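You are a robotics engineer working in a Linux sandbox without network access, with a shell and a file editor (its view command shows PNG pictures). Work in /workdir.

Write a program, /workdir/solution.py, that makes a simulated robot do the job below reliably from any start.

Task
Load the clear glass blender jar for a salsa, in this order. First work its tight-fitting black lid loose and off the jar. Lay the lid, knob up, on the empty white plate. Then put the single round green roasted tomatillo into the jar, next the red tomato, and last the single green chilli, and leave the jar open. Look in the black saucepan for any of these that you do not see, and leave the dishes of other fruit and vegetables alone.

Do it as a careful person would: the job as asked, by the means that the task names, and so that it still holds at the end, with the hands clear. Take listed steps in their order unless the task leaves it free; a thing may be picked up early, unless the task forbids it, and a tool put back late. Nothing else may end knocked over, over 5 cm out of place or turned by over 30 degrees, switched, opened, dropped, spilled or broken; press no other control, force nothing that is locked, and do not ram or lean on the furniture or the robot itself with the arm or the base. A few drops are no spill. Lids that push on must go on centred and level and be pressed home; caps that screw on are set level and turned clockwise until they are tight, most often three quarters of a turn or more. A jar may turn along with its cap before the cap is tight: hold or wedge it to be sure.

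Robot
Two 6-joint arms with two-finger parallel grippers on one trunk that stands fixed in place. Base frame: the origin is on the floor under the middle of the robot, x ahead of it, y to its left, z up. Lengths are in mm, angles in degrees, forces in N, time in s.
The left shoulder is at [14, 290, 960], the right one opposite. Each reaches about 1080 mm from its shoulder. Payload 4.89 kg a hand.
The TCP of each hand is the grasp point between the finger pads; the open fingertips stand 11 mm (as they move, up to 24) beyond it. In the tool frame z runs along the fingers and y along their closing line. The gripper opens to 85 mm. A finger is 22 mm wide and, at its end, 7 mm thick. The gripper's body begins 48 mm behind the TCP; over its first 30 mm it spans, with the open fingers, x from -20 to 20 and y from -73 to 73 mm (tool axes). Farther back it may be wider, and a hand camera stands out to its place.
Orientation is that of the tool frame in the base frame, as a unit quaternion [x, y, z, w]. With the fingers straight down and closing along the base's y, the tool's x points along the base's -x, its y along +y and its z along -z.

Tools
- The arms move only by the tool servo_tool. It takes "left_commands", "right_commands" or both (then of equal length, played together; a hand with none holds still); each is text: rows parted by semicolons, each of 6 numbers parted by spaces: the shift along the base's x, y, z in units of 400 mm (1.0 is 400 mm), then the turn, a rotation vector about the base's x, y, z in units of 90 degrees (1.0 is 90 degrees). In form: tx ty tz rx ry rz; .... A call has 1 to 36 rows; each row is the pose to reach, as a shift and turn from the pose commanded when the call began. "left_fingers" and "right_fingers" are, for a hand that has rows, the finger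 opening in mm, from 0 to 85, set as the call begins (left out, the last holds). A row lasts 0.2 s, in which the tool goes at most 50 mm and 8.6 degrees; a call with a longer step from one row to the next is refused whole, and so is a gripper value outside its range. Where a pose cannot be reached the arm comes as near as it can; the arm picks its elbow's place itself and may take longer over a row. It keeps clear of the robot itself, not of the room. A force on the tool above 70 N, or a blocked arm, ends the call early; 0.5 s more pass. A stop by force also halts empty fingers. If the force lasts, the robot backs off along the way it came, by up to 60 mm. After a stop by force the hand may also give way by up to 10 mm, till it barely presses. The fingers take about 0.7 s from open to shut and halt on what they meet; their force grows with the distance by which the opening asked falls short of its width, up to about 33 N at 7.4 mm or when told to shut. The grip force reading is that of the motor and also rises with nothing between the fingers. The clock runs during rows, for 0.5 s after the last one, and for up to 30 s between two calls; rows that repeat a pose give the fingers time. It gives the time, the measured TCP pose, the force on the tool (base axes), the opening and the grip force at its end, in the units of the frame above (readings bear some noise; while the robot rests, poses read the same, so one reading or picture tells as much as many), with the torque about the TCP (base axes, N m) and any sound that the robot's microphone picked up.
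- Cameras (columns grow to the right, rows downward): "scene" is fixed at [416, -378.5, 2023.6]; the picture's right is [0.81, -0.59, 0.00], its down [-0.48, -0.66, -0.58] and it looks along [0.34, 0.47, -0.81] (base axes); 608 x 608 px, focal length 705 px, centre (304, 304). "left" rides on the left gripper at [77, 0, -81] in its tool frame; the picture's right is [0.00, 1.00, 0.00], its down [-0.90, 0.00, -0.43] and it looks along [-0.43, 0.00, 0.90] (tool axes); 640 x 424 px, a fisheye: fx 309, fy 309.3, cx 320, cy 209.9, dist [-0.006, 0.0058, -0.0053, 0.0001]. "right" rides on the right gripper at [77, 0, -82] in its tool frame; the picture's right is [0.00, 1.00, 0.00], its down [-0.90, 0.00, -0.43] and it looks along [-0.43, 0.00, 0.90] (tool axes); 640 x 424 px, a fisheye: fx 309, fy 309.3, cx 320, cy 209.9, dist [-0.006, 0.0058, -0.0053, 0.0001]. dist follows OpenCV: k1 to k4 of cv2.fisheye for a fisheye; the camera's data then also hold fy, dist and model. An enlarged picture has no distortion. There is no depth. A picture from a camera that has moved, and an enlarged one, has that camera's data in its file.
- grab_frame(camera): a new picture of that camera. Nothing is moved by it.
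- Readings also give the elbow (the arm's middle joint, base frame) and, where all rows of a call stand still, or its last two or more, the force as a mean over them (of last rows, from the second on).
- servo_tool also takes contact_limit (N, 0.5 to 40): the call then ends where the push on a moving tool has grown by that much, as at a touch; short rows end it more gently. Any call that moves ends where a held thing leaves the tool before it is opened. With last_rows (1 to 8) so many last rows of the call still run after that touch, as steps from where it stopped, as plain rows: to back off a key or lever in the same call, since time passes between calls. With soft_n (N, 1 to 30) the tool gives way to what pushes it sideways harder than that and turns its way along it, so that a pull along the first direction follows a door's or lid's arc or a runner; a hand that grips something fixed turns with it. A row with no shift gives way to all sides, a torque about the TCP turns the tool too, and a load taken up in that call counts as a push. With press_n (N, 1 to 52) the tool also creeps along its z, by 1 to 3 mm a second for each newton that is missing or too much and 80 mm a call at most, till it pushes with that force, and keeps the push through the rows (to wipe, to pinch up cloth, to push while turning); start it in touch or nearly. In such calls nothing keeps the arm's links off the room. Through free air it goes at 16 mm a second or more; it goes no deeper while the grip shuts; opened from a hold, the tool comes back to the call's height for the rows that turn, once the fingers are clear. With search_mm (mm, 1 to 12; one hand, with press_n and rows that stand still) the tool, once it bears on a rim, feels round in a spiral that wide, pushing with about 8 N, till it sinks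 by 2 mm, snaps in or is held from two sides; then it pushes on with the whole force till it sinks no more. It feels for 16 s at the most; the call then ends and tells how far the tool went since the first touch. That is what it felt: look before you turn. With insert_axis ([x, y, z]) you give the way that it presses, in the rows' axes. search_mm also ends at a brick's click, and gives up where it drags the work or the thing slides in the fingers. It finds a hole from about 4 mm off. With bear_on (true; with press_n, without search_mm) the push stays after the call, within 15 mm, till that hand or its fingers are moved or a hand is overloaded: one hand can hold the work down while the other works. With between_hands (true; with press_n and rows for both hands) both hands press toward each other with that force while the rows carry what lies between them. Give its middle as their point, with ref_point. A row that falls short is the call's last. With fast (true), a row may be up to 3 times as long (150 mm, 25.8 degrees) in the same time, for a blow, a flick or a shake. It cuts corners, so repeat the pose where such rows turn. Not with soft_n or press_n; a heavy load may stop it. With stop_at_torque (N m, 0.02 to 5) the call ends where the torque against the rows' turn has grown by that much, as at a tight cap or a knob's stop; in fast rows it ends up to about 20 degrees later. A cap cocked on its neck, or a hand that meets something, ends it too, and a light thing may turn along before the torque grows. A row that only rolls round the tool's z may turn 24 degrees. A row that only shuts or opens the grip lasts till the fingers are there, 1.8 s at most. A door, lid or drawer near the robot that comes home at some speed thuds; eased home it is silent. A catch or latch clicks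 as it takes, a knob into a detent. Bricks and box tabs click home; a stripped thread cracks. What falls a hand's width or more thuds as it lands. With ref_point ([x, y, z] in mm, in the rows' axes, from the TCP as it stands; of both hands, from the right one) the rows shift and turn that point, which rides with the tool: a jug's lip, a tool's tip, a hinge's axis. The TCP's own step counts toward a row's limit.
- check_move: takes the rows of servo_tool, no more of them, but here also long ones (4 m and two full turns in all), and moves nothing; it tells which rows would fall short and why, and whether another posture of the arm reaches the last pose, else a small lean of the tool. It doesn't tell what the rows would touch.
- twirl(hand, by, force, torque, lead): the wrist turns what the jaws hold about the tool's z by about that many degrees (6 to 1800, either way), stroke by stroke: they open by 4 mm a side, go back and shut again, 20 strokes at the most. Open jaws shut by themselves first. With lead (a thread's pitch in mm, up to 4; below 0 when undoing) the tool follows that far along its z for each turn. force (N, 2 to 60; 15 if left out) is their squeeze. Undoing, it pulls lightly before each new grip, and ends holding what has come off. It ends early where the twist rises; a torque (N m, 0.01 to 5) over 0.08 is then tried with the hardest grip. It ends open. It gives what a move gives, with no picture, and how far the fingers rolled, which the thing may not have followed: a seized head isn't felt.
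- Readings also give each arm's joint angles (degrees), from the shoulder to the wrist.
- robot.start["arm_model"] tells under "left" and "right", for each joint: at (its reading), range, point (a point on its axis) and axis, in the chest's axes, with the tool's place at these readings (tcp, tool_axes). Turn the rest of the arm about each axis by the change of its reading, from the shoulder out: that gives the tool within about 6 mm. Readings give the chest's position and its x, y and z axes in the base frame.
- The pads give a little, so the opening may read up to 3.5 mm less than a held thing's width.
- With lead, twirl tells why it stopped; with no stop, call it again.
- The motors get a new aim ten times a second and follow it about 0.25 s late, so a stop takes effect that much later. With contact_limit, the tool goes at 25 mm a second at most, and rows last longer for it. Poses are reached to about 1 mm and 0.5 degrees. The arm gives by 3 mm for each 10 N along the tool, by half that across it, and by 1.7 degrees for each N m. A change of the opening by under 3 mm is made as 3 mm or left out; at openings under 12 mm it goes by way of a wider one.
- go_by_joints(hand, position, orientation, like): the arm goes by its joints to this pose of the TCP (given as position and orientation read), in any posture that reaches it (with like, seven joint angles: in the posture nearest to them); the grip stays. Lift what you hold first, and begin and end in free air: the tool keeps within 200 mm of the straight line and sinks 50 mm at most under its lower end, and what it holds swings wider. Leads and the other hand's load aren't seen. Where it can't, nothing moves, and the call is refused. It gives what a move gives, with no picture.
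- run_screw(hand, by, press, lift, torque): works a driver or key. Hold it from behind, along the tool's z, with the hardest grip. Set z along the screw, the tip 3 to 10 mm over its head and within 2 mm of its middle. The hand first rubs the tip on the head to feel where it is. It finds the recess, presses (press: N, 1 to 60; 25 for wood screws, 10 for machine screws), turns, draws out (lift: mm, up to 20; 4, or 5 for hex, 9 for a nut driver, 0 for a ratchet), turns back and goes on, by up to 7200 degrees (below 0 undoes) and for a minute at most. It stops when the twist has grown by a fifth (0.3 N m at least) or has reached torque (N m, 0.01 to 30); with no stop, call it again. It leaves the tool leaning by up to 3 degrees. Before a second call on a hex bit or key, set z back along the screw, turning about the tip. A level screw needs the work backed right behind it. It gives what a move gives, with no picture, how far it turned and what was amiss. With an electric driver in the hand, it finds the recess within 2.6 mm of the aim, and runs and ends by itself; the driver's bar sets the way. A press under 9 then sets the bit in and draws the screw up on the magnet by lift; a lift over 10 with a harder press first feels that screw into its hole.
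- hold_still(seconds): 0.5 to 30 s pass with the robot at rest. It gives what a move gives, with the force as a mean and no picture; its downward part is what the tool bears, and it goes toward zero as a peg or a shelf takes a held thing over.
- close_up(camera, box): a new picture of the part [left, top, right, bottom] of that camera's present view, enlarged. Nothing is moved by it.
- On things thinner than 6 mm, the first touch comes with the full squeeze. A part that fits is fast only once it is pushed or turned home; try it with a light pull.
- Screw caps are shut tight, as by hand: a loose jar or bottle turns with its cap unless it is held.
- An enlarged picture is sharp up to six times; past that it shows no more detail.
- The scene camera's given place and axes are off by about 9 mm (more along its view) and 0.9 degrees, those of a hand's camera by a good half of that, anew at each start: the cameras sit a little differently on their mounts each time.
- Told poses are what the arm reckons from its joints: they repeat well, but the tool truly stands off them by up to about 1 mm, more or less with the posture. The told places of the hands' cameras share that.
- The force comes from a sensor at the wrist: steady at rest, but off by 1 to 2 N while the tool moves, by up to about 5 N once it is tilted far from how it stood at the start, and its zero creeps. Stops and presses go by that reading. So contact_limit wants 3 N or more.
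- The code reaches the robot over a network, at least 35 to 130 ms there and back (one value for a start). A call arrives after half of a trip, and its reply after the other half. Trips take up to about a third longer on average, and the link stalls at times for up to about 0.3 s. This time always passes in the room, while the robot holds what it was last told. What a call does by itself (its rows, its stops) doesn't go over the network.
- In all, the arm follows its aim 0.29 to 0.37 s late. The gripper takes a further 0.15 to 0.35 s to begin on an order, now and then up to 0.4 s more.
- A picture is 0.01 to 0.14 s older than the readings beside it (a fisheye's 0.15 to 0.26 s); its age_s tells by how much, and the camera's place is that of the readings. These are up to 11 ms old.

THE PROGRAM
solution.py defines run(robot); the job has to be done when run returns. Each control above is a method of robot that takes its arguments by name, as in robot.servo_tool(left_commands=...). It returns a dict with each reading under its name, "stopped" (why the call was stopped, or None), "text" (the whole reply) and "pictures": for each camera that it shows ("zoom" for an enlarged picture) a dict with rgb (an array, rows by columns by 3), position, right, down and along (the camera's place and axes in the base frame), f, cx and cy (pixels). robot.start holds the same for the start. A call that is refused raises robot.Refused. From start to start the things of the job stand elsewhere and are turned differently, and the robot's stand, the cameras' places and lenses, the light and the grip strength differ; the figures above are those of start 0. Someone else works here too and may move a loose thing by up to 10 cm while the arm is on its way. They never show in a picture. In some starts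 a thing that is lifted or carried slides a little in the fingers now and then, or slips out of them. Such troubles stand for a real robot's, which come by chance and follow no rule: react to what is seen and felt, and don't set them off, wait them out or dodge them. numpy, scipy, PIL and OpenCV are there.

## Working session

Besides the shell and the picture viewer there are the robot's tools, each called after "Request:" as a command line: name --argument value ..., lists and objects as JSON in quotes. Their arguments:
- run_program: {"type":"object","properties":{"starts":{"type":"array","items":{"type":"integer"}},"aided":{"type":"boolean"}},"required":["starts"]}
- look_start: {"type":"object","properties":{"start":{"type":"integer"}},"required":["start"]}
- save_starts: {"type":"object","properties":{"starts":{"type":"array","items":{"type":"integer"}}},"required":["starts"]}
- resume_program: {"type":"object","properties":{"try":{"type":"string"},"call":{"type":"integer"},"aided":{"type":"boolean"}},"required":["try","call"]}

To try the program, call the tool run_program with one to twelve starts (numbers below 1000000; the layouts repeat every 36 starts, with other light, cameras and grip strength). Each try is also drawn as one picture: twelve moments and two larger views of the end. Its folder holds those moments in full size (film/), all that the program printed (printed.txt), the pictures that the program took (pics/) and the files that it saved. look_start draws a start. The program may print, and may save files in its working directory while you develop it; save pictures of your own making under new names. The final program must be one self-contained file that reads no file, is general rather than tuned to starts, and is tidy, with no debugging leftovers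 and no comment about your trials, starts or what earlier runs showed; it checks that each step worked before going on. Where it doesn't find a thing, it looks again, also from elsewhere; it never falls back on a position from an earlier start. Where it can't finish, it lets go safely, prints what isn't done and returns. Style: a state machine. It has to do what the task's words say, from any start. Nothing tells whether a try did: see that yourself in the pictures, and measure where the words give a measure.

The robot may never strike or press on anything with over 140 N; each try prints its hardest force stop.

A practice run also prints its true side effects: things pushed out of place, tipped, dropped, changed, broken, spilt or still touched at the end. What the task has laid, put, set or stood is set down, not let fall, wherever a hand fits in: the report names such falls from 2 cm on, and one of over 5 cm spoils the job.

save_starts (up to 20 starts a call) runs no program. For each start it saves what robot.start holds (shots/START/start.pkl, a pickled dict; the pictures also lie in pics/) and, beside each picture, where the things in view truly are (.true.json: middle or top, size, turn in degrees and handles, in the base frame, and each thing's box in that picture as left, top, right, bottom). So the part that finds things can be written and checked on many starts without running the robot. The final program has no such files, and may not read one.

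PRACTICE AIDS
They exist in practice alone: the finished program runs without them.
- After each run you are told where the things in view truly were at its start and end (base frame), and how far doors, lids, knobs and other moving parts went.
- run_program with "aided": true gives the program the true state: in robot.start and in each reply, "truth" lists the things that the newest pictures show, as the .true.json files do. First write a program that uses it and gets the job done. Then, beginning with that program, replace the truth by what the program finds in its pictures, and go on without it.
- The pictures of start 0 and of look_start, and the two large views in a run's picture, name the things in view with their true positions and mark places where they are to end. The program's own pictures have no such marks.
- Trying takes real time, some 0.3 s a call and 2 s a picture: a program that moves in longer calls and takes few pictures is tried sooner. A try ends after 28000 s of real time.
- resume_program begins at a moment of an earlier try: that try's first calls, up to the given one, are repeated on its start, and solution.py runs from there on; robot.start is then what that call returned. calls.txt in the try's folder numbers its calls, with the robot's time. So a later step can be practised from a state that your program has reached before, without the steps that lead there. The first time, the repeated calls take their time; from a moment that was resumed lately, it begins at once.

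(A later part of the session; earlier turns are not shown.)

Request:
run_program --starts '[75,83,89,130,99,73,74,76,77,78,79,80]' --aided true

```text
start 75: the program ran to its end; ended at 274 s after 146 calls; force stops 0; side effects: none; picture: runs/029_start75/film.png
truly, at the start (base frame, mm): blender jar middle [914.0, 178.0, 1017.0], turned -93.0 degrees; blender lid middle [915.0, 202.0, 1150.0], turned -93.0 degrees; enamel plate middle [868.0, 440.0, 911.0], turned 152.0 degrees; roasted tomatillo middle [939.0, -284.0, 964.0], turned -93.0 degrees; plum tomato middle [901.0, -205.0, 972.0], turned -95.0 degrees; jalapeno chilli middle [1088.0, 173.0, 911.0], turned -29.0 degrees
truly, at the end (base frame, mm): blender jar middle [908.0, 170.0, 1017.0], turned -104.0 degrees; blender lid middle [868.0, 440.0, 927.0], turned -114.0 degrees; enamel plate middle [868.0, 440.0, 911.0], turned 152.0 degrees; roasted tomatillo middle [935.0, 200.0, 935.0], turned 55.0 degrees; plum tomato middle [891.0, 195.0, 961.0], turned -44.0 degrees; jalapeno chilli middle [928.0, 223.0, 950.0], turned 3.0 degrees
truly, parts that move: blender rotor turns from 0 (shut) to 360 (open) degrees: -0 at the start, -1.8 to 9.4 on the way, 9.4 at the end; oven knob turns from 0 (shut) to 240 (open) degrees: 0 at the start, 0 to 0 on the way, 0 at the end; pot drawer slides from 0 (shut) to 350 (open) mm: 0 at the start, 0 to 0 on the way, 0 at the end; oven light button slides from 0 (shut) to 4 (open) mm: -0 at the start, -0 to -0 on the way, -0 at the end; pan drawer slides from 0 (shut) to 350 (open) mm: 0 at the start, 0 to 0 on the way, 0 at the end; front left burner knob turns from 0 (shut) to 160 (open) degrees: 0 at the start, 0 to 0 on the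 way, 0 at the end
FAULT None 0.3
Could not pick an ingredient up: the left hand cannot reach it.
The jar is loaded and open.
END clock 274 calls 146 cpu 34 troubles 1

start 83: the program ran to its end; ended at 302 s after 152 calls; force stops 0; side effects: none; picture: runs/029_start83/film.png
truly, at the start (base frame, mm): blender jar middle [834.0, 163.0, 1017.0], turned -126.0 degrees; blender lid middle [848.0, 183.0, 1150.0], turned -126.0 degrees; enamel plate middle [786.0, 616.0, 911.0], turned 158.0 degrees; roasted tomatillo middle [889.0, -285.0, 964.0], turned -93.0 degrees; plum tomato middle [851.0, -205.0, 972.0], turned -95.0 degrees; jalapeno chilli middle [1041.0, 200.0, 911.0], turned -166.0 degrees
truly, at the end (base frame, mm): blender jar middle [832.0, 157.0, 1017.0], turned -128.0 degrees; blender lid middle [787.0, 615.0, 927.0], turned -126.0 degrees; enamel plate middle [786.0, 616.0, 911.0], turned 158.0 degrees; roasted tomatillo middle [849.0, 151.0, 935.0], turned -102.0 degrees; plum tomato middle [851.0, 197.0, 948.0], turned 177.0 degrees; jalapeno chilli middle [853.0, 162.0, 958.0], turned 177.0 degrees; saucepan middle [903.0, -308.0, 1005.0], turned -52.0 degrees
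truly, parts that move: blender rotor turns from 0 (shut) to 360 (open) degrees: -0 at the start, -0 to 4.2 on the way, 2.3 at the end; oven knob turns from 0 (shut) to 240 (open) degrees: 0 at the start, 0 to 0 on the way, 0 at the end; oven light button slides from 0 (shut) to 4 (open) mm: -0 at the start, -0 to -0 on the way, -0 at the end; pot drawer slides from 0 (shut) to 350 (open) mm: 0 at the start, 0 to 0 on the way, 0 at the end; pan drawer slides from 0 (shut) to 350 (open) mm: 0 at the start, 0 to 0 on the way, 0 at the end; front left burner knob turns from 0 (shut) to 160 (open) degrees: 0 at the start, 0 to 0 on the way, 0 at the end
FAULT None 0.35
Could not pick an ingredient up: there is no clear way for the left hand.
The jar is loaded and open.
END clock 302 calls 152 cpu 53 troubles 1

start 89: the program ran to its end; ended at 262 s after 123 calls; force stops 0; side effects: none; picture: runs/029_start89/film.png
truly, at the start (base frame, mm): blender jar middle [771.0, 191.0, 1017.0], turned 50.0 degrees; blender lid middle [755.0, 173.0, 1150.0], turned 50.0 degrees; enamel plate middle [764.0, 623.0, 911.0], turned -152.0 degrees; roasted tomatillo middle [889.0, -285.0, 964.0], turned -93.0 degrees; plum tomato middle [851.0, -205.0, 972.0], turned -95.0 degrees; jalapeno chilli middle [1061.0, 190.0, 911.0], turned 3.0 degrees
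truly, at the end (base frame, mm): blender jar middle [770.0, 189.0, 1017.0], turned 47.0 degrees; blender lid middle [765.0, 623.0, 927.0], turned -125.0 degrees; enamel plate middle [764.0, 623.0, 911.0], turned -152.0 degrees; roasted tomatillo middle [757.0, 195.0, 935.0], turned 23.0 degrees; plum tomato middle [753.0, 150.0, 951.0], turned 169.0 degrees; jalapeno chilli middle [736.0, 196.0, 950.0], turned 53.0 degrees; saucepan middle [903.0, -308.0, 1005.0], turned -52.0 degrees
truly, parts that move: blender rotor turns from 0 (shut) to 360 (open) degrees: -0 at the start, -8.3 to -0 on the way, -8.3 at the end; pot drawer slides from 0 (shut) to 350 (open) mm: 0 at the start, 0 to 0 on the way, 0 at the end; oven knob turns from 0 (shut) to 240 (open) degrees: 0 at the start, 0 to 0 on the way, 0 at the end; pan drawer slides from 0 (shut) to 350 (open) mm: 0 at the start, 0 to 0 on the way, 0 at the end; oven light button slides from 0 (shut) to 4 (open) mm: -0 at the start, -0 to -0 on the way, -0 at the end; front left burner knob turns from 0 (shut) to 160 (open) degrees: 0 at the start, 0 to 0 on the way, 0 at the end; back left burner knob turns from 0 (shut) to 160 (open) degrees: 0 at the start, 0 to 0 on the way, 0 at the end; centre burner knob turns from 0 (shut) to 160 (open) degrees: 0 at the start, 0 to 0 on the way, 0 at the end
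FAULT None 0.31
The jar is loaded and open.
END clock 262 calls 123 cpu 34 troubles 0

start 130: the program ran to its end; ended at 231 s after 109 calls; force stops 0; side effects: none; picture: runs/029_start130/film.png
truly, at the start (base frame, mm): blender jar middle [735.0, 208.0, 1017.0], turned -172.0 degrees; blender lid middle [759.0, 211.0, 1150.0], turned -172.0 degrees; enamel plate middle [769.0, 502.0, 911.0], turned -175.0 degrees; roasted tomatillo middle [889.0, -284.0, 964.0], turned -93.0 degrees; plum tomato middle [851.0, -205.0, 972.0], turned -95.0 degrees; jalapeno chilli middle [1002.0, 164.0, 911.0], turned 173.0 degrees
truly, at the end (base frame, mm): blender jar middle [736.0, 207.0, 1017.0], turned -172.0 degrees; blender lid middle [769.0, 502.0, 927.0], turned 178.0 degrees; enamel plate middle [769.0, 502.0, 911.0], turned -175.0 degrees; roasted tomatillo middle [744.0, 234.0, 938.0], turned 144.0 degrees; plum tomato middle [778.0, 204.0, 959.0], turned 169.0 degrees; jalapeno chilli middle [734.0, 211.0, 954.0], turned 87.0 degrees; saucepan middle [903.0, -308.0, 1005.0], turned -52.0 degrees
truly, parts that move: blender rotor turns from 0 (shut) to 360 (open) degrees: -0 at the start, -8.4 to 0.2 on the way, -1 at the end; oven knob turns from 0 (shut) to 240 (open) degrees: 0 at the start, 0 to 0 on the way, 0 at the end; pot drawer slides from 0 (shut) to 350 (open) mm: 0 at the start, 0 to 0 on the way, 0 at the end; pan drawer slides from 0 (shut) to 350 (open) mm: 0 at the start, 0 to 0 on the way, 0 at the end; oven light button slides from 0 (shut) to 4 (open) mm: -0 at the start, -0 to -0 on the way, -0 at the end; front left burner knob turns from 0 (shut) to 160 (open) degrees: 0 at the start, 0 to 0 on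 the way, 0 at the end; back left burner knob turns from 0 (shut) to 160 (open) degrees: 0 at the start, 0 to 0 on the way, 0 at the end; centre burner knob turns from 0 (shut) to 160 (open) degrees: 0 at the start, 0 to 0 on the way, 0 at the end
FAULT None 0.33
The jar is loaded and open.
END clock 231 calls 109 cpu 30 troubles 0

start 99: the program ran to its end; ended at 239 s after 122 calls; force stops 0; side effects: none; picture: runs/029_start99/film.png
truly, at the start (base frame, mm): blender jar middle [792.0, 121.0, 1017.0], turned 103.0 degrees; blender lid middle [797.0, 98.0, 1150.0], turned 103.0 degrees; enamel plate middle [768.0, 465.0, 911.0], turned 164.0 degrees; roasted tomatillo middle [889.0, -484.0, 964.0], turned -93.0 degrees; plum tomato middle [851.0, -405.0, 972.0], turned -95.0 degrees; jalapeno chilli middle [964.0, 8.0, 911.0], turned 140.0 degrees
truly, at the end (base frame, mm): blender jar middle [793.0, 124.0, 1017.0], turned 107.0 degrees; blender lid middle [766.0, 465.0, 927.0], turned 136.0 degrees; enamel plate middle [767.0, 465.0, 911.0], turned 163.0 degrees; roasted tomatillo middle [791.0, 81.0, 937.0], turned 31.0 degrees; plum tomato middle [805.0, 123.0, 947.0], turned -21.0 degrees; jalapeno chilli middle [809.0, 68.0, 952.0], turned -134.0 degrees
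truly, parts that move: blender rotor turns from 0 (shut) to 360 (open) degrees: -0 at the start, -0.7 to -0 on the way, -0.7 at the end; pot drawer slides from 0 (shut) to 350 (open) mm: 0 at the start, 0 to 0 on the way, 0 at the end; pan drawer slides from 0 (shut) to 350 (open) mm: 0 at the start, 0 to 0 on the way, 0 at the end; oven light button slides from 0 (shut) to 4 (open) mm: -0 at the start, -0 to -0 on the way, -0 at the end; oven knob turns from 0 (shut) to 240 (open) degrees: 0 at the start, 0 to 0 on the way, 0 at the end; front left burner knob turns from 0 (shut) to 160 (open) degrees: 0 at the start, 0 to 0 on the way, 0 at the end; back left burner knob turns from 0 (shut) to 160 (open) degrees: 0 at the start, 0 to 0 on the way, 0 at the end; centre burner knob turns from 0 (shut) to 160 (open) degrees: 0 at the start, 0 to 0 on the way, 0 at the end
FAULT None 0.3
The jar is loaded and open.
END clock 238 calls 122 cpu 31 troubles 0

start 73: the program ran to its end; ended at 248 s after 113 calls; force stops 0; side effects: none; picture: runs/029_start73/film.png
truly, at the start (base frame, mm): blender jar middle [710.0, 115.0, 1017.0], turned -87.0 degrees; blender lid middle [709.0, 139.0, 1150.0], turned -87.0 degrees; enamel plate middle [845.0, 348.0, 911.0], turned 84.0 degrees; roasted tomatillo middle [889.0, -285.0, 964.0], turned -93.0 degrees; plum tomato middle [851.0, -205.0, 972.0], turned -95.0 degrees; jalapeno chilli middle [870.0, 38.0, 911.0], turned 110.0 degrees
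truly, at the end (base frame, mm): blender jar middle [710.0, 114.0, 1017.0], turned -87.0 degrees; blender lid middle [846.0, 346.0, 927.0], turned -95.0 degrees; enamel plate middle [845.0, 347.0, 911.0], turned 84.0 degrees; roasted tomatillo middle [717.0, 161.0, 935.0], turned 22.0 degrees; plum tomato middle [723.0, 122.0, 948.0], turned -151.0 degrees; jalapeno chilli middle [690.0, 152.0, 942.0], turned 65.0 degrees; saucepan middle [903.0, -308.0, 1005.0], turned -52.0 degrees
truly, parts that move: blender rotor turns from 0 (shut) to 360 (open) degrees: -0 at the start, -2.5 to -0 on the way, -2.5 at the end; oven knob turns from 0 (shut) to 240 (open) degrees: 0 at the start, 0 to 0 on the way, 0 at the end; oven light button slides from 0 (shut) to 4 (open) mm: -0 at the start, -0 to -0 on the way, -0 at the end; front left burner knob turns from 0 (shut) to 160 (open) degrees: 0 at the start, 0 to 0 on the way, 0 at the end; pot drawer slides from 0 (shut) to 350 (open) mm: 0 at the start, 0 to 0 on the way, 0 at the end; back left burner knob turns from 0 (shut) to 160 (open) degrees: 0 at the start, 0 to 0 on the way, 0 at the end; centre burner knob turns from 0 (shut) to 160 (open) degrees: 0 at the start, 0 to 0 on the way, 0 at the end
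FAULT lid 0.56
DROP at [ 824.  417. 1137.]
Could not lay the lid on the plate: the load has left the fingers.
The jar is loaded and open.
END clock 247 calls 113 cpu 39 troubles 1

start 74: the program ran to its end; ended at 424 s after 199 calls; force stops 0; side effects: none; picture: runs/029_start74/film.png
truly, at the start (base frame, mm): blender jar middle [746.0, 113.0, 1017.0], turned -38.0 degrees; blender lid middle [727.0, 128.0, 1150.0], turned -38.0 degrees; enamel plate middle [809.0, 379.0, 911.0], turned -92.0 degrees; roasted tomatillo middle [889.0, -335.0, 964.0], turned -93.0 degrees; plum tomato middle [851.0, -255.0, 972.0], turned -95.0 degrees; jalapeno chilli middle [969.0, 308.0, 911.0], turned -22.0 degrees
truly, at the end (base frame, mm): blender jar middle [746.0, 116.0, 1017.0], turned -38.0 degrees; blender lid middle [809.0, 380.0, 927.0], turned -80.0 degrees; enamel plate middle [809.0, 379.0, 911.0], turned -92.0 degrees; roasted tomatillo middle [1110.0, 313.0, 915.0], turned -27.0 degrees; plum tomato middle [851.0, -255.0, 972.0], turned -95.0 degrees; jalapeno chilli middle [969.0, 308.0, 911.0], turned -22.0 degrees
truly, parts that move: blender rotor turns from 0 (shut) to 360 (open) degrees: -0 at the start, -0 to -0 on the way, -0 at the end; pot drawer slides from 0 (shut) to 350 (open) mm: 0 at the start, 0 to 0 on the way, 0 at the end; oven knob turns from 0 (shut) to 240 (open) degrees: 0 at the start, 0 to 0 on the way, 0 at the end; oven light button slides from 0 (shut) to 4 (open) mm: -0 at the start, -0 to -0 on the way, -0 at the end; pan drawer slides from 0 (shut) to 350 (open) mm: 0 at the start, 0 to 0 on the way, 0 at the end; front left burner knob turns from 0 (shut) to 160 (open) degrees: 0 at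 the start, 0 to 0 on the way, 0 at the end; back left burner knob turns from 0 (shut) to 160 (open) degrees: 0 at the start, 0 to 0 on the way, 0 at the end; centre burner knob turns from 0 (shut) to 160 (open) degrees: 0 at the start, 0 to 0 on the way, 0 at the end
FAULT tomatillo 0.3
DROP at [ 803. -118. 1144.]
Could not put it into the jar: the load has left the fingers.
Could not pick an ingredient up: the left hand cannot reach it.
Could not pick an ingredient up: the left hand cannot reach it.
Could not pick an ingredient up: the left hand cannot reach it.
Could not pick an ingredient up: the left hand cannot reach it.
Could not look round: did not find the tomatillo.
Could not pick an ingredient up: the left hand cannot reach it.
Could not pick an ingredient up: the left hand cannot reach it.
Could not pick an ingredient up: the left hand cannot reach it.
Could not pick an ingredient up: the left hand cannot reach it.
Could not pick an ingredient up: the left hand cannot reach it.
Could not pick an ingredient up: the left hand cannot reach it.
Could not pick an ingredient up: the left hand cannot reach it.
Not done: the tomatillo is not in the jar; the tomato is not in the jar; the chilli is not in the jar.
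END clock 424 calls 199 cpu 116 troubles 13

start 76: the program ran to its end; ended at 265 s after 129 calls; force stops 0; side effects: none; picture: runs/029_start76/film.png
truly, at the start (base frame, mm): blender jar middle [877.0, 293.0, 1017.0], turned -13.0 degrees; blender lid middle [854.0, 298.0, 1150.0], turned -13.0 degrees; enamel plate middle [765.0, 709.0, 911.0], turned -152.0 degrees; roasted tomatillo middle [889.0, -284.0, 964.0], turned -93.0 degrees; plum tomato middle [851.0, -205.0, 972.0], turned -95.0 degrees; jalapeno chilli middle [994.0, 487.0, 911.0], turned -88.0 degrees
truly, at the end (base frame, mm): blender jar middle [878.0, 288.0, 1017.0], turned -14.0 degrees; blender lid middle [765.0, 710.0, 927.0], turned -105.0 degrees; enamel plate middle [765.0, 709.0, 911.0], turned -152.0 degrees; roasted tomatillo middle [869.0, 274.0, 938.0], turned -47.0 degrees; plum tomato middle [835.0, 297.0, 950.0], turned -97.0 degrees; jalapeno chilli middle [861.0, 329.0, 955.0], turned 137.0 degrees; saucepan middle [903.0, -308.0, 1005.0], turned -52.0 degrees
truly, parts that move: blender rotor turns from 0 (shut) to 360 (open) degrees: -0 at the start, -0 to 6.8 on the way, 5.9 at the end; pot drawer slides from 0 (shut) to 350 (open) mm: 0 at the start, 0 to 0 on the way, 0 at the end; oven knob turns from 0 (shut) to 240 (open) degrees: 0 at the start, 0 to 0 on the way, 0 at the end; pan drawer slides from 0 (shut) to 350 (open) mm: 0 at the start, 0 to 0 on the way, 0 at the end; oven light button slides from 0 (shut) to 4 (open) mm: -0 at the start, -0 to -0 on the way, -0 at the end; front left burner knob turns from 0 (shut) to 160 (open) degrees: 0 at the start, 0 to 0 on the way, 0 at the end; back left burner knob turns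 from 0 (shut) to 160 (open) degrees: 0 at the start, 0 to 0 on the way, 0 at the end; centre burner knob turns from 0 (shut) to 160 (open) degrees: 0 at the start, 0 to 0 on the way, 0 at the end
FAULT lid 0.76
DROP at [ 767.  641. 1139.]
Could not lay the lid on the plate: the load has left the fingers.
The jar is loaded and open.
END clock 265 calls 129 cpu 37 troubles 1

start 77: the program ran to its end; ended at 225 s after 105 calls; force stops 0; side effects: blender jar/cap was dropped, not set down; picture: runs/029_start77/film.png
truly, at the start (base frame, mm): blender jar middle [798.0, 82.0, 1017.0], turned -159.0 degrees; blender lid middle [820.0, 91.0, 1150.0], turned -159.0 degrees; enamel plate middle [795.0, 455.0, 911.0], turned 149.0 degrees; roasted tomatillo middle [889.0, -285.0, 964.0], turned -93.0 degrees; plum tomato middle [851.0, -205.0, 972.0], turned -95.0 degrees; jalapeno chilli middle [853.0, 258.0, 911.0], turned 4.0 degrees
truly, at the end (base frame, mm): blender jar middle [798.0, 82.0, 1017.0], turned -159.0 degrees; blender lid middle [795.0, 455.0, 927.0], turned -158.0 degrees; enamel plate middle [795.0, 455.0, 911.0], turned 149.0 degrees; roasted tomatillo middle [805.0, 70.0, 935.0], turned -128.0 degrees; plum tomato middle [820.0, 112.0, 951.0], turned 164.0 degrees; jalapeno chilli middle [836.0, 63.0, 943.0], turned 32.0 degrees; saucepan middle [903.0, -308.0, 1005.0], turned -52.0 degrees
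truly, parts that move: blender rotor turns from 0 (shut) to 360 (open) degrees: -0 at the start, -0.8 to 0.1 on the way, -0.8 at the end; oven knob turns from 0 (shut) to 240 (open) degrees: 0 at the start, 0 to 0 on the way, 0 at the end; oven light button slides from 0 (shut) to 4 (open) mm: -0 at the start, -0 to -0 on the way, -0 at the end; pot drawer slides from 0 (shut) to 350 (open) mm: 0 at the start, 0 to 0 on the way, 0 at the end; pan drawer slides from 0 (shut) to 350 (open) mm: 0 at the start, 0 to 0 on the way, 0 at the end; front left burner knob turns from 0 (shut) to 160 (open) degrees: 0 at the start, 0 to 0 on the way, 0 at the end; back left burner knob turns from 0 (shut) to 160 (open) degrees: 0 at the start, 0 to 0 on the way, 0 at the end; centre burner knob turns from 0 (shut) to 160 (open) degrees: 0 at the start, 0 to 0 on the way, 0 at the end
FAULT lid 0.79
DROP at [ 794.  460. 1055.]
Could not lay the lid on the plate: the load has left the fingers.
The jar is loaded and open.
END clock 224 calls 105 cpu 38 troubles 1

start 78: the program ran to its end; ended at 278 s after 136 calls; force stops 0; side effects: none; picture: runs/029_start78/film.png
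truly, at the start (base frame, mm): blender jar middle [1003.0, 177.0, 1017.0], turned -12.0 degrees; blender lid middle [979.0, 182.0, 1150.0], turned -12.0 degrees; enamel plate middle [823.0, 550.0, 911.0], turned -70.0 degrees; roasted tomatillo middle [939.0, -284.0, 964.0], turned -93.0 degrees; plum tomato middle [901.0, -205.0, 972.0], turned -95.0 degrees; jalapeno chilli middle [959.0, 320.0, 911.0], turned -94.0 degrees
truly, at the end (base frame, mm): blender jar middle [993.0, 165.0, 1017.0], turned -14.0 degrees; blender lid middle [822.0, 550.0, 927.0], turned -79.0 degrees; enamel plate middle [823.0, 550.0, 911.0], turned -70.0 degrees; roasted tomatillo middle [993.0, 169.0, 937.0], turned 153.0 degrees; plum tomato middle [960.0, 185.0, 954.0], turned -20.0 degrees; jalapeno chilli middle [995.0, 153.0, 962.0], turned -119.0 degrees
truly, parts that move: blender rotor turns from 0 (shut) to 360 (open) degrees: -0 at the start, -2.7 to -0 on the way, -2.7 at the end; pot drawer slides from 0 (shut) to 350 (open) mm: 0 at the start, 0 to 0 on the way, 0 at the end; oven knob turns from 0 (shut) to 240 (open) degrees: 0 at the start, 0 to 0 on the way, 0 at the end; oven light button slides from 0 (shut) to 4 (open) mm: -0 at the start, -0 to -0 on the way, -0 at the end; front left burner knob turns from 0 (shut) to 160 (open) degrees: 0 at the start, 0 to 0 on the way, 0 at the end; back left burner knob turns from 0 (shut) to 160 (open) degrees: 0 at the start, 0 to 0 on the way, 0 at the end; centre burner knob turns from 0 (shut) to 160 (open) degrees: 0 at the start, 0 to 0 on the way, 0 at the end; pan drawer slides from 0 (shut) to 350 (open) mm: 0 at the start, 0 to 0 on the way, 0 at the end
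FAULT lid 0.56
DROP at [ 873.  490. 1154.]
Could not lay the lid on the plate: the load has left the fingers.
The jar is loaded and open.
END clock 278 calls 136 cpu 31 troubles 1

start 79: the program ran to its end; ended at 284 s after 130 calls; force stops 0; side effects: none; picture: runs/029_start79/film.png
truly, at the start (base frame, mm): blender jar middle [686.0, 28.0, 1017.0], turned -137.0 degrees; blender lid middle [704.0, 45.0, 1150.0], turned -137.0 degrees; enamel plate middle [791.0, 421.0, 911.0], turned 136.0 degrees; roasted tomatillo middle [839.0, -335.0, 964.0], turned -93.0 degrees; plum tomato middle [801.0, -255.0, 972.0], turned -95.0 degrees; jalapeno chilli middle [951.0, 220.0, 911.0], turned -8.0 degrees
truly, at the end (base frame, mm): blender jar middle [727.0, 61.0, 1017.0], turned -137.0 degrees; blender lid middle [791.0, 417.0, 927.0], turned -137.0 degrees; enamel plate middle [791.0, 420.0, 911.0], turned 136.0 degrees; roasted tomatillo middle [717.0, 73.0, 938.0], turned 84.0 degrees; plum tomato middle [770.0, 71.0, 957.0], turned 117.0 degrees; jalapeno chilli middle [722.0, 97.0, 953.0], turned -159.0 degrees; saucepan middle [853.0, -358.0, 1005.0], turned -52.0 degrees
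truly, parts that move: blender rotor turns from 0 (shut) to 360 (open) degrees: -0 at the start, -0 to 5.2 on the way, 5.2 at the end; oven knob turns from 0 (shut) to 240 (open) degrees: 0 at the start, 0 to 0 on the way, 0 at the end; oven light button slides from 0 (shut) to 4 (open) mm: -0 at the start, -0 to -0 on the way, -0 at the end; front left burner knob turns from 0 (shut) to 160 (open) degrees: 0 at the start, 0 to 0 on the way, 0 at the end; pot drawer slides from 0 (shut) to 350 (open) mm: 0 at the start, 0 to 0 on the way, 0 at the end; pan drawer slides from 0 (shut) to 350 (open) mm: 0 at the start, 0 to 0 on the way, 0 at the end; back left burner knob turns from 0 (shut) to 160 (open) degrees: 0 at the start, 0 to 0 on the way, 0 at the end; centre burner knob turns from 0 (shut) to 160 (open) degrees: 0 at the start, 0 to 0 on the way, 0 at the end
FAULT tomatillo 0.74
DROP at [ 759.  -39. 1195.]
Could not put it into the jar: the load has left the fingers.
The jar is loaded and open.
END clock 284 calls 130 cpu 66 troubles 1

start 80: the program ran to its end; ended at 258 s after 119 calls; force stops 0; side effects: none; picture: runs/029_start80/film.png
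truly, at the start (base frame, mm): blender jar middle [831.0, 123.0, 1017.0], turned -92.0 degrees; blender lid middle [832.0, 147.0, 1150.0], turned -92.0 degrees; enamel plate middle [861.0, 685.0, 911.0], turned -70.0 degrees; roasted tomatillo middle [889.0, -285.0, 964.0], turned -93.0 degrees; plum tomato middle [851.0, -205.0, 972.0], turned -95.0 degrees; jalapeno chilli middle [899.0, 408.0, 911.0], turned 45.0 degrees
truly, at the end (base frame, mm): blender jar middle [831.0, 123.0, 1017.0], turned -92.0 degrees; blender lid middle [861.0, 687.0, 927.0], turned -32.0 degrees; enamel plate middle [861.0, 685.0, 911.0], turned -70.0 degrees; roasted tomatillo middle [818.0, 126.0, 935.0], turned -28.0 degrees; plum tomato middle [853.0, 152.0, 949.0], turned -83.0 degrees; jalapeno chilli middle [832.0, 121.0, 963.0], turned -23.0 degrees; saucepan middle [903.0, -308.0, 1005.0], turned -52.0 degrees
truly, parts that move: blender rotor turns from 0 (shut) to 360 (open) degrees: -0 at the start, -23 to -0 on the way, -23 at the end; oven knob turns from 0 (shut) to 240 (open) degrees: 0 at the start, 0 to 0 on the way, 0 at the end; oven light button slides from 0 (shut) to 4 (open) mm: -0 at the start, -0 to -0 on the way, -0 at the end; pot drawer slides from 0 (shut) to 350 (open) mm: 0 at the start, 0 to 0 on the way, 0 at the end; pan drawer slides from 0 (shut) to 350 (open) mm: 0 at the start, 0 to 0 on the way, 0 at the end; front left burner knob turns from 0 (shut) to 160 (open) degrees: 0 at the start, 0 to 0 on the way, 0 at the end; back left burner knob turns from 0 (shut) to 160 (open) degrees: 0 at the start, 0 to 0 on the way, 0 at the end; centre burner knob turns from 0 (shut) to 160 (open) degrees: 0 at the start, 0 to 0 on the way, 0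 at the end
FAULT lid 0.71
DROP at [ 867.  467. 1158.]
Could not lay the lid on the plate: the load has left the fingers.
The jar is loaded and open.
END clock 258 calls 119 cpu 38 troubles 1
```

```bash
cd /workdir && ls && wc -l src/*.py && ls runs | tail -20 && cat build.sh
```

```text
build.sh
dev
pics
runs
shots
solution.py
src
src_bak_026
start0
view
  136 src/a_head.py
   92 src/b_arm.py
  170 src/c_world.py
  291 src/d_plan.py
  414 src/e_see.py
   93 src/f_drive.py
  726 src/g_job.py
 1922 total
026_start95
027_start64
027_start67
027_start69
027_start70
027_start72
027_start94
028_start68
029_start130
029_start73
029_start74
029_start75
029_start76
029_start77
029_start78
029_start79
029_start80
029_start83
029_start89
029_start99
#!/bin/bash
# build.sh [hooks...] : solution.py = src + dev hooks
cd /workdir; cat src/[a-g]_*.py > solution.py
for h in "$@"; do cat dev/hook_$h.py >> solution.py; done
python -c "import ast;ast.parse(open('solution.py').read())" && wc -l solution.py
```

```bash
cd /workdir && cat src/a_head.py src/b_arm.py
```

```text
"""Load the blender jar for a salsa.

The lid is pulled off by its knob while the other hand holds the jar's handle, and is laid on the plate.
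Then the tomatillo, the tomato and the chilli go into the jar, in that order.

Lengths are in mm, angles in degrees and forces in N, all in the robot's base frame.
"""
import heapq
from collections import Counter
from dataclasses import dataclass, field, replace
from enum import Enum

import cv2
import numpy as np
from scipy.spatial.transform import Rotation

# ---------------------------------------------------------------- the kitchen and its things

COUNTER_X, COUNTER_Z = 480.0, 900.0  # nothing of the kitchen is nearer than COUNTER_X
STOVE_Z, GRATE_Z, STOVE_RIM = 926.0, 946.0, 30.0
CUPBOARD_X, CUPBOARD_Z = 900.0, 1500.0
CLUTTER_Z = 1200.0  # bottles and the like are taken to be this tall

COLLAR_R, COLLAR_Z = 49.0, 930.0
RIM_R, RIM_Z = 73.0, 1135.0
CONTENTS_Z = 985.0  # the loaded jar is filled to about here
JAR_WALL, WALL_LEAN = 6.0, 5.5
HANDLE_R, HANDLE_Z, HANDLE_HALF = 106.5, 1051.0, 9.0
HANDLE_CORNERS = ((76.0, 1117.0), (110.8, 1112.0), (102.0, 988.0), (62.0, 978.0))  # radius and height
LID_R, LID_Z = 76.0, 1149.0
KNOB_R, KNOB_Z = 20.5, 1168.0
LID_HEIGHT = 41.0  # from the lid's underside to the middle of its knob
PLATE_R, PLATE_Z, PLATE_WELL_Z = 106.0, 922.0, 904.0
PAN_R, PAN_Z, PAN_FLOOR_R, PAN_FLOOR_Z = 107.0, 1035.0, 97.0, 947.0


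@dataclass(frozen=True)
class Kind:
    """What an ingredient is like."""
    name: str
    length: float
    width: float
    height: float
    reds: tuple     # the range of log(red / green) on it, less that of the counter
    yellows: tuple  # the same for log(green / blue)
    tone: tuple     # the weights of log red, green and blue in which it exceeds what it lies on

    @property
    def is_long(self):
        return self.length > 1.2 * self.width


TOMATILLO = Kind("tomatillo", 37.0, 36.0, 34.0, (-0.2, -0.02), (0.05, 0.5), (-3.0, 9.0, -6.0))
TOMATO = Kind("tomato", 68.0, 47.0, 50.0, (0.4, 1.4), (-0.15, 0.25), (3.5, -3.5, 0.0))
CHILLI = Kind("chilli", 66.0, 26.0, 24.0, (-0.8, -0.2), (-0.04, 0.6), (-6.0, 8.0, -2.0))
RECIPE = (TOMATILLO, TOMATO, CHILLI)

# ---------------------------------------------------------------- geometry

UP = np.array([0.0, 0.0, 1.0])


def norm(v):
    return np.linalg.norm(v, axis=-1)


def dot(a, b):
    return (a * b).sum(-1)


def unit(v):
    return v / np.maximum(norm(v), 1e-9)[..., None]


def wrap(angle):
    return (angle + 180.0) % 360.0 - 180.0


def heading(yaw):
    """The level unit vector(s) at this angle from the base's x."""
    yaw = np.radians(yaw)
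    return np.stack([np.cos(yaw), np.sin(yaw), np.zeros_like(yaw)], -1)


def bearing(v):
    return np.degrees(np.arctan2(v[..., 1], v[..., 0]))


def at_height(point, z):
    return np.array([point[0], point[1], z], float)


def yawed(angle):
    """Rotation matrices about the vertical."""
    x = heading(np.asarray(angle, float))
    return np.stack([x, np.cross(UP, x), np.broadcast_to(UP, x.shape)], -1)


def grid(*axes):
    """Every combination of the given values, as one flat array for each."""
    return [a.ravel() for a in np.meshgrid(*(np.asarray(a, float) for a in axes), indexing="ij")]


def tool_frames(yaw, pitch, roll):
    """Tool frames whose fingers head to yaw and dip by pitch; at roll 0 the camera is on the lower side."""
    yaw, pitch, roll = np.broadcast_arrays(*(np.asarray(a, float) for a in (yaw, pitch, roll)))
    pitch, roll = np.radians(pitch)[..., None], np.radians(roll)[..., None]
    z = heading(yaw) * np.cos(pitch) - UP * np.sin(pitch)
    side = heading(yaw + 90.0)
    x = np.cross(side, z) * np.cos(roll) + side * np.sin(roll)
    return np.stack([x, np.cross(z, x), z], -1)


def turn_between(a, b):
    """The angle between two (stacks of) frames."""
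    return np.degrees(np.arccos(np.clip(((a * b).sum((-1, -2)) - 1.0) / 2.0, -1.0, 1.0)))


def segment_distance(points, a, b):
    a, b = np.asarray(a, float), np.asarray(b, float)
    share = np.clip(dot(points - a, b - a) / max(dot(b - a, b - a), 1e-9), 0.0, 1.0)
    return norm(points - a - share[..., None] * (b - a))


def post_distance(points, middle, radius, top):
    """Signed distance to an upright cylinder."""
    out = norm(points[..., :2] - middle[:2]) - radius
    over = points[..., 2] - top
    return np.hypot(np.maximum(out, 0.0), np.maximum(over, 0.0)) + np.minimum(np.maximum(out, over), 0.0)


def profile(points, middle):
    """Radius and height of points about an upright axis."""
    return np.stack([norm(points[..., :2] - middle[:2]), points[..., 2]], -1)


# ---------------------------------------------------------------- the arms

HANDS = ("left", "right")
SIDE = {"left": 1.0, "right": -1.0}
OTHER = {"left": "right", "right": "left"}
UPPER_ARM, FOREARM, WRIST_SIDE, WRIST_RISE, WRIST_TO_TCP = 425.0, 392.0, 134.0, 100.0, 242.0
JOINT_LOW = np.array([-160.0, -88.0, 17.0, -58.0, 14.0, -172.0])
JOINT_HIGH = np.array([160.0, 105.0, 155.0, 265.0, 166.0, 172.0])
OPEN = 85.0
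CAMERA_PLACE = np.array([77.0, 0.0, -81.4])
CAMERA_AXES = np.array([[0.0, 1.0, 0.0], [-0.9032, 0.0, -0.4292], [-0.4292, 0.0, 0.9032]])  # right, down, along


def arm_base(hand):
    return np.array([60.0, 420.0 * SIDE[hand], 960.0])


def joints_for(hand, position, frame):
    """The six joint angles that give these tool poses; NaN where the arm is too short."""
    side, x, z = SIDE[hand], frame[..., 0], frame[..., 2]
    wrist = position - WRIST_TO_TCP * z - arm_base(hand)
    with np.errstate(invalid="ignore"):
        swing = bearing(wrist) + side * np.degrees(np.arcsin(WRIST_SIDE / norm(wrist[..., :2])))
        out, across = heading(swing), heading(swing + 90.0)
        rise = unit(np.cross(z, across))
        far, high = dot(wrist - WRIST_RISE * rise, out), (wrist - WRIST_RISE * rise)[..., 2]
        bend = np.arccos((far ** 2 + high ** 2 - UPPER_ARM ** 2 - FOREARM ** 2) / (2 * UPPER_ARM * FOREARM))
    lean = np.arctan2(far, high) - np.arctan2(FOREARM * np.sin(bend), UPPER_ARM + FOREARM * np.cos(bend))
    nod = lean + bend + np.arctan2(rise[..., 2], dot(rise, out))
    tilt = np.arccos(np.clip(-side * dot(z, across), -1.0, 1.0))
    roll = side * np.arctan2(dot(np.cross(rise, x), z), -dot(rise, x))
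    return np.degrees(np.stack([-side * np.radians(swing), lean, bend, nod, tilt, roll], -1))


def within_range(joints):
    return ((joints >= JOINT_LOW) & (joints <= JOINT_HIGH)).all(-1)


def arm_shape(hand, joints):
    """Tool position, tool frame and the arm's links (start, end, radius, sphere count) at these joint angles."""
    side, base = SIDE[hand], arm_base(hand)
    out, across = heading(-side * joints[..., 0]), heading(90.0 - side * joints[..., 0])
    lean, bend, nod, tilt, roll = (np.radians(joints[..., i:i + 1]) for i in range(1, 6))
    elbow = base + UPPER_ARM * (np.sin(lean) * out + np.cos(lean) * UP)
    joint = elbow + FOREARM * (np.sin(lean + bend) * out + np.cos(lean + bend) * UP)
    rise = np.cos(nod - lean - bend) * out + np.sin(nod - lean - bend) * UP
    inward = -side * across
    wrist = joint + WRIST_SIDE * inward + WRIST_RISE * rise
    z = np.cos(tilt) * inward + np.sin(tilt) * np.cross(across, rise)
    x = -np.cos(roll) * rise + side * np.sin(roll) * np.cross(z, rise)
    links = ((base + WRIST_SIDE * inward, elbow + WRIST_SIDE * inward, 62.0, 5),
             (elbow, joint, 44.0, 9),
             (joint - 15.0 * inward, joint + WRIST_SIDE * inward, 43.0, 5),
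             (wrist - 112.0 * rise, wrist + 12.0 * rise, 43.0, 4),
             (wrist - 22.0 * z, wrist + 112.0 * z, 42.0, 5))
    return wrist + WRIST_TO_TCP * z, np.stack([x, np.cross(z, x), z], -1), links


def fingertip(opening):
    """How far the fingertips stand beyond the TCP."""
    return np.sqrt(57.5 ** 2 - (opening / 2 - 5.5) ** 2) - 33.0


def pad_corners(opening):
    return np.stack(grid([-11, 11], [-opening / 2 - 7, opening / 2 + 7], [fingertip(opening)]), -1)


def hand_spheres(opening):
    """Spheres (x, y, z, radius) in the tool frame that cover the gripper and its camera."""
    half, tip = opening / 2, fingertip(opening)
    knuckle = np.array([half + 23.0, tip - 51.0])
    crank = np.array([61.0 + 0.05 * opening, -93.0 + 0.2 * (OPEN - opening)])
    pivot = np.array([13.0, -80.0])
    finger = [(7.5, half + 3.5, tip - back, 3.8) for back in (3.5, 14.0, 25.0)]
    finger += [(5.0, half + 9.0, tip - 35.0, 9.0), (6.0, *knuckle, 8.5), (6.0, *crank, 9.0),
               (6.0, *(knuckle + crank) / 2, 8.5), (12.0, half + 5.0, tip - 47.0, 8.5),
               (12.0, *(pivot + (half + 5.0, tip - 47.0)) / 2, 8.5)]
    spheres = [(sx * x, sy * y, z, r) for x, y, z, r in finger for sx in (-1, 1) for sy in (-1, 1)]
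    spheres += [(0, y, -85, 26) for y in (-20, 20)] + [(0, 0, -112, 39), (54, 0, -116, 15)]
    spheres += [(x, y, z, 12) for x, z in ((78, -95), (90, -99), (86, -110)) for y in (-7, 7)]
    return np.array(spheres, float)


def body_spheres(hand, joints, opening, load=None):
    """Middles and radii of the spheres that cover an arm, its hand and the load (spheres in the tool frame)."""
    position, frame, links = arm_shape(hand, joints)
    tool = hand_spheres(opening) if load is None else np.vstack([hand_spheres(opening), load])
    middles = [a[..., None, :] + np.linspace(0, 1, n)[:, None] * (b - a)[..., None, :] for a, b, _, n in links]
    middles.append(position[..., None, :] + tool[:, :3] @ np.swapaxes(frame, -1, -2))
    return np.concatenate(middles, -2), np.concatenate([np.full(n, r) for _, _, r, n in links] + [tool[:, 3]])
```

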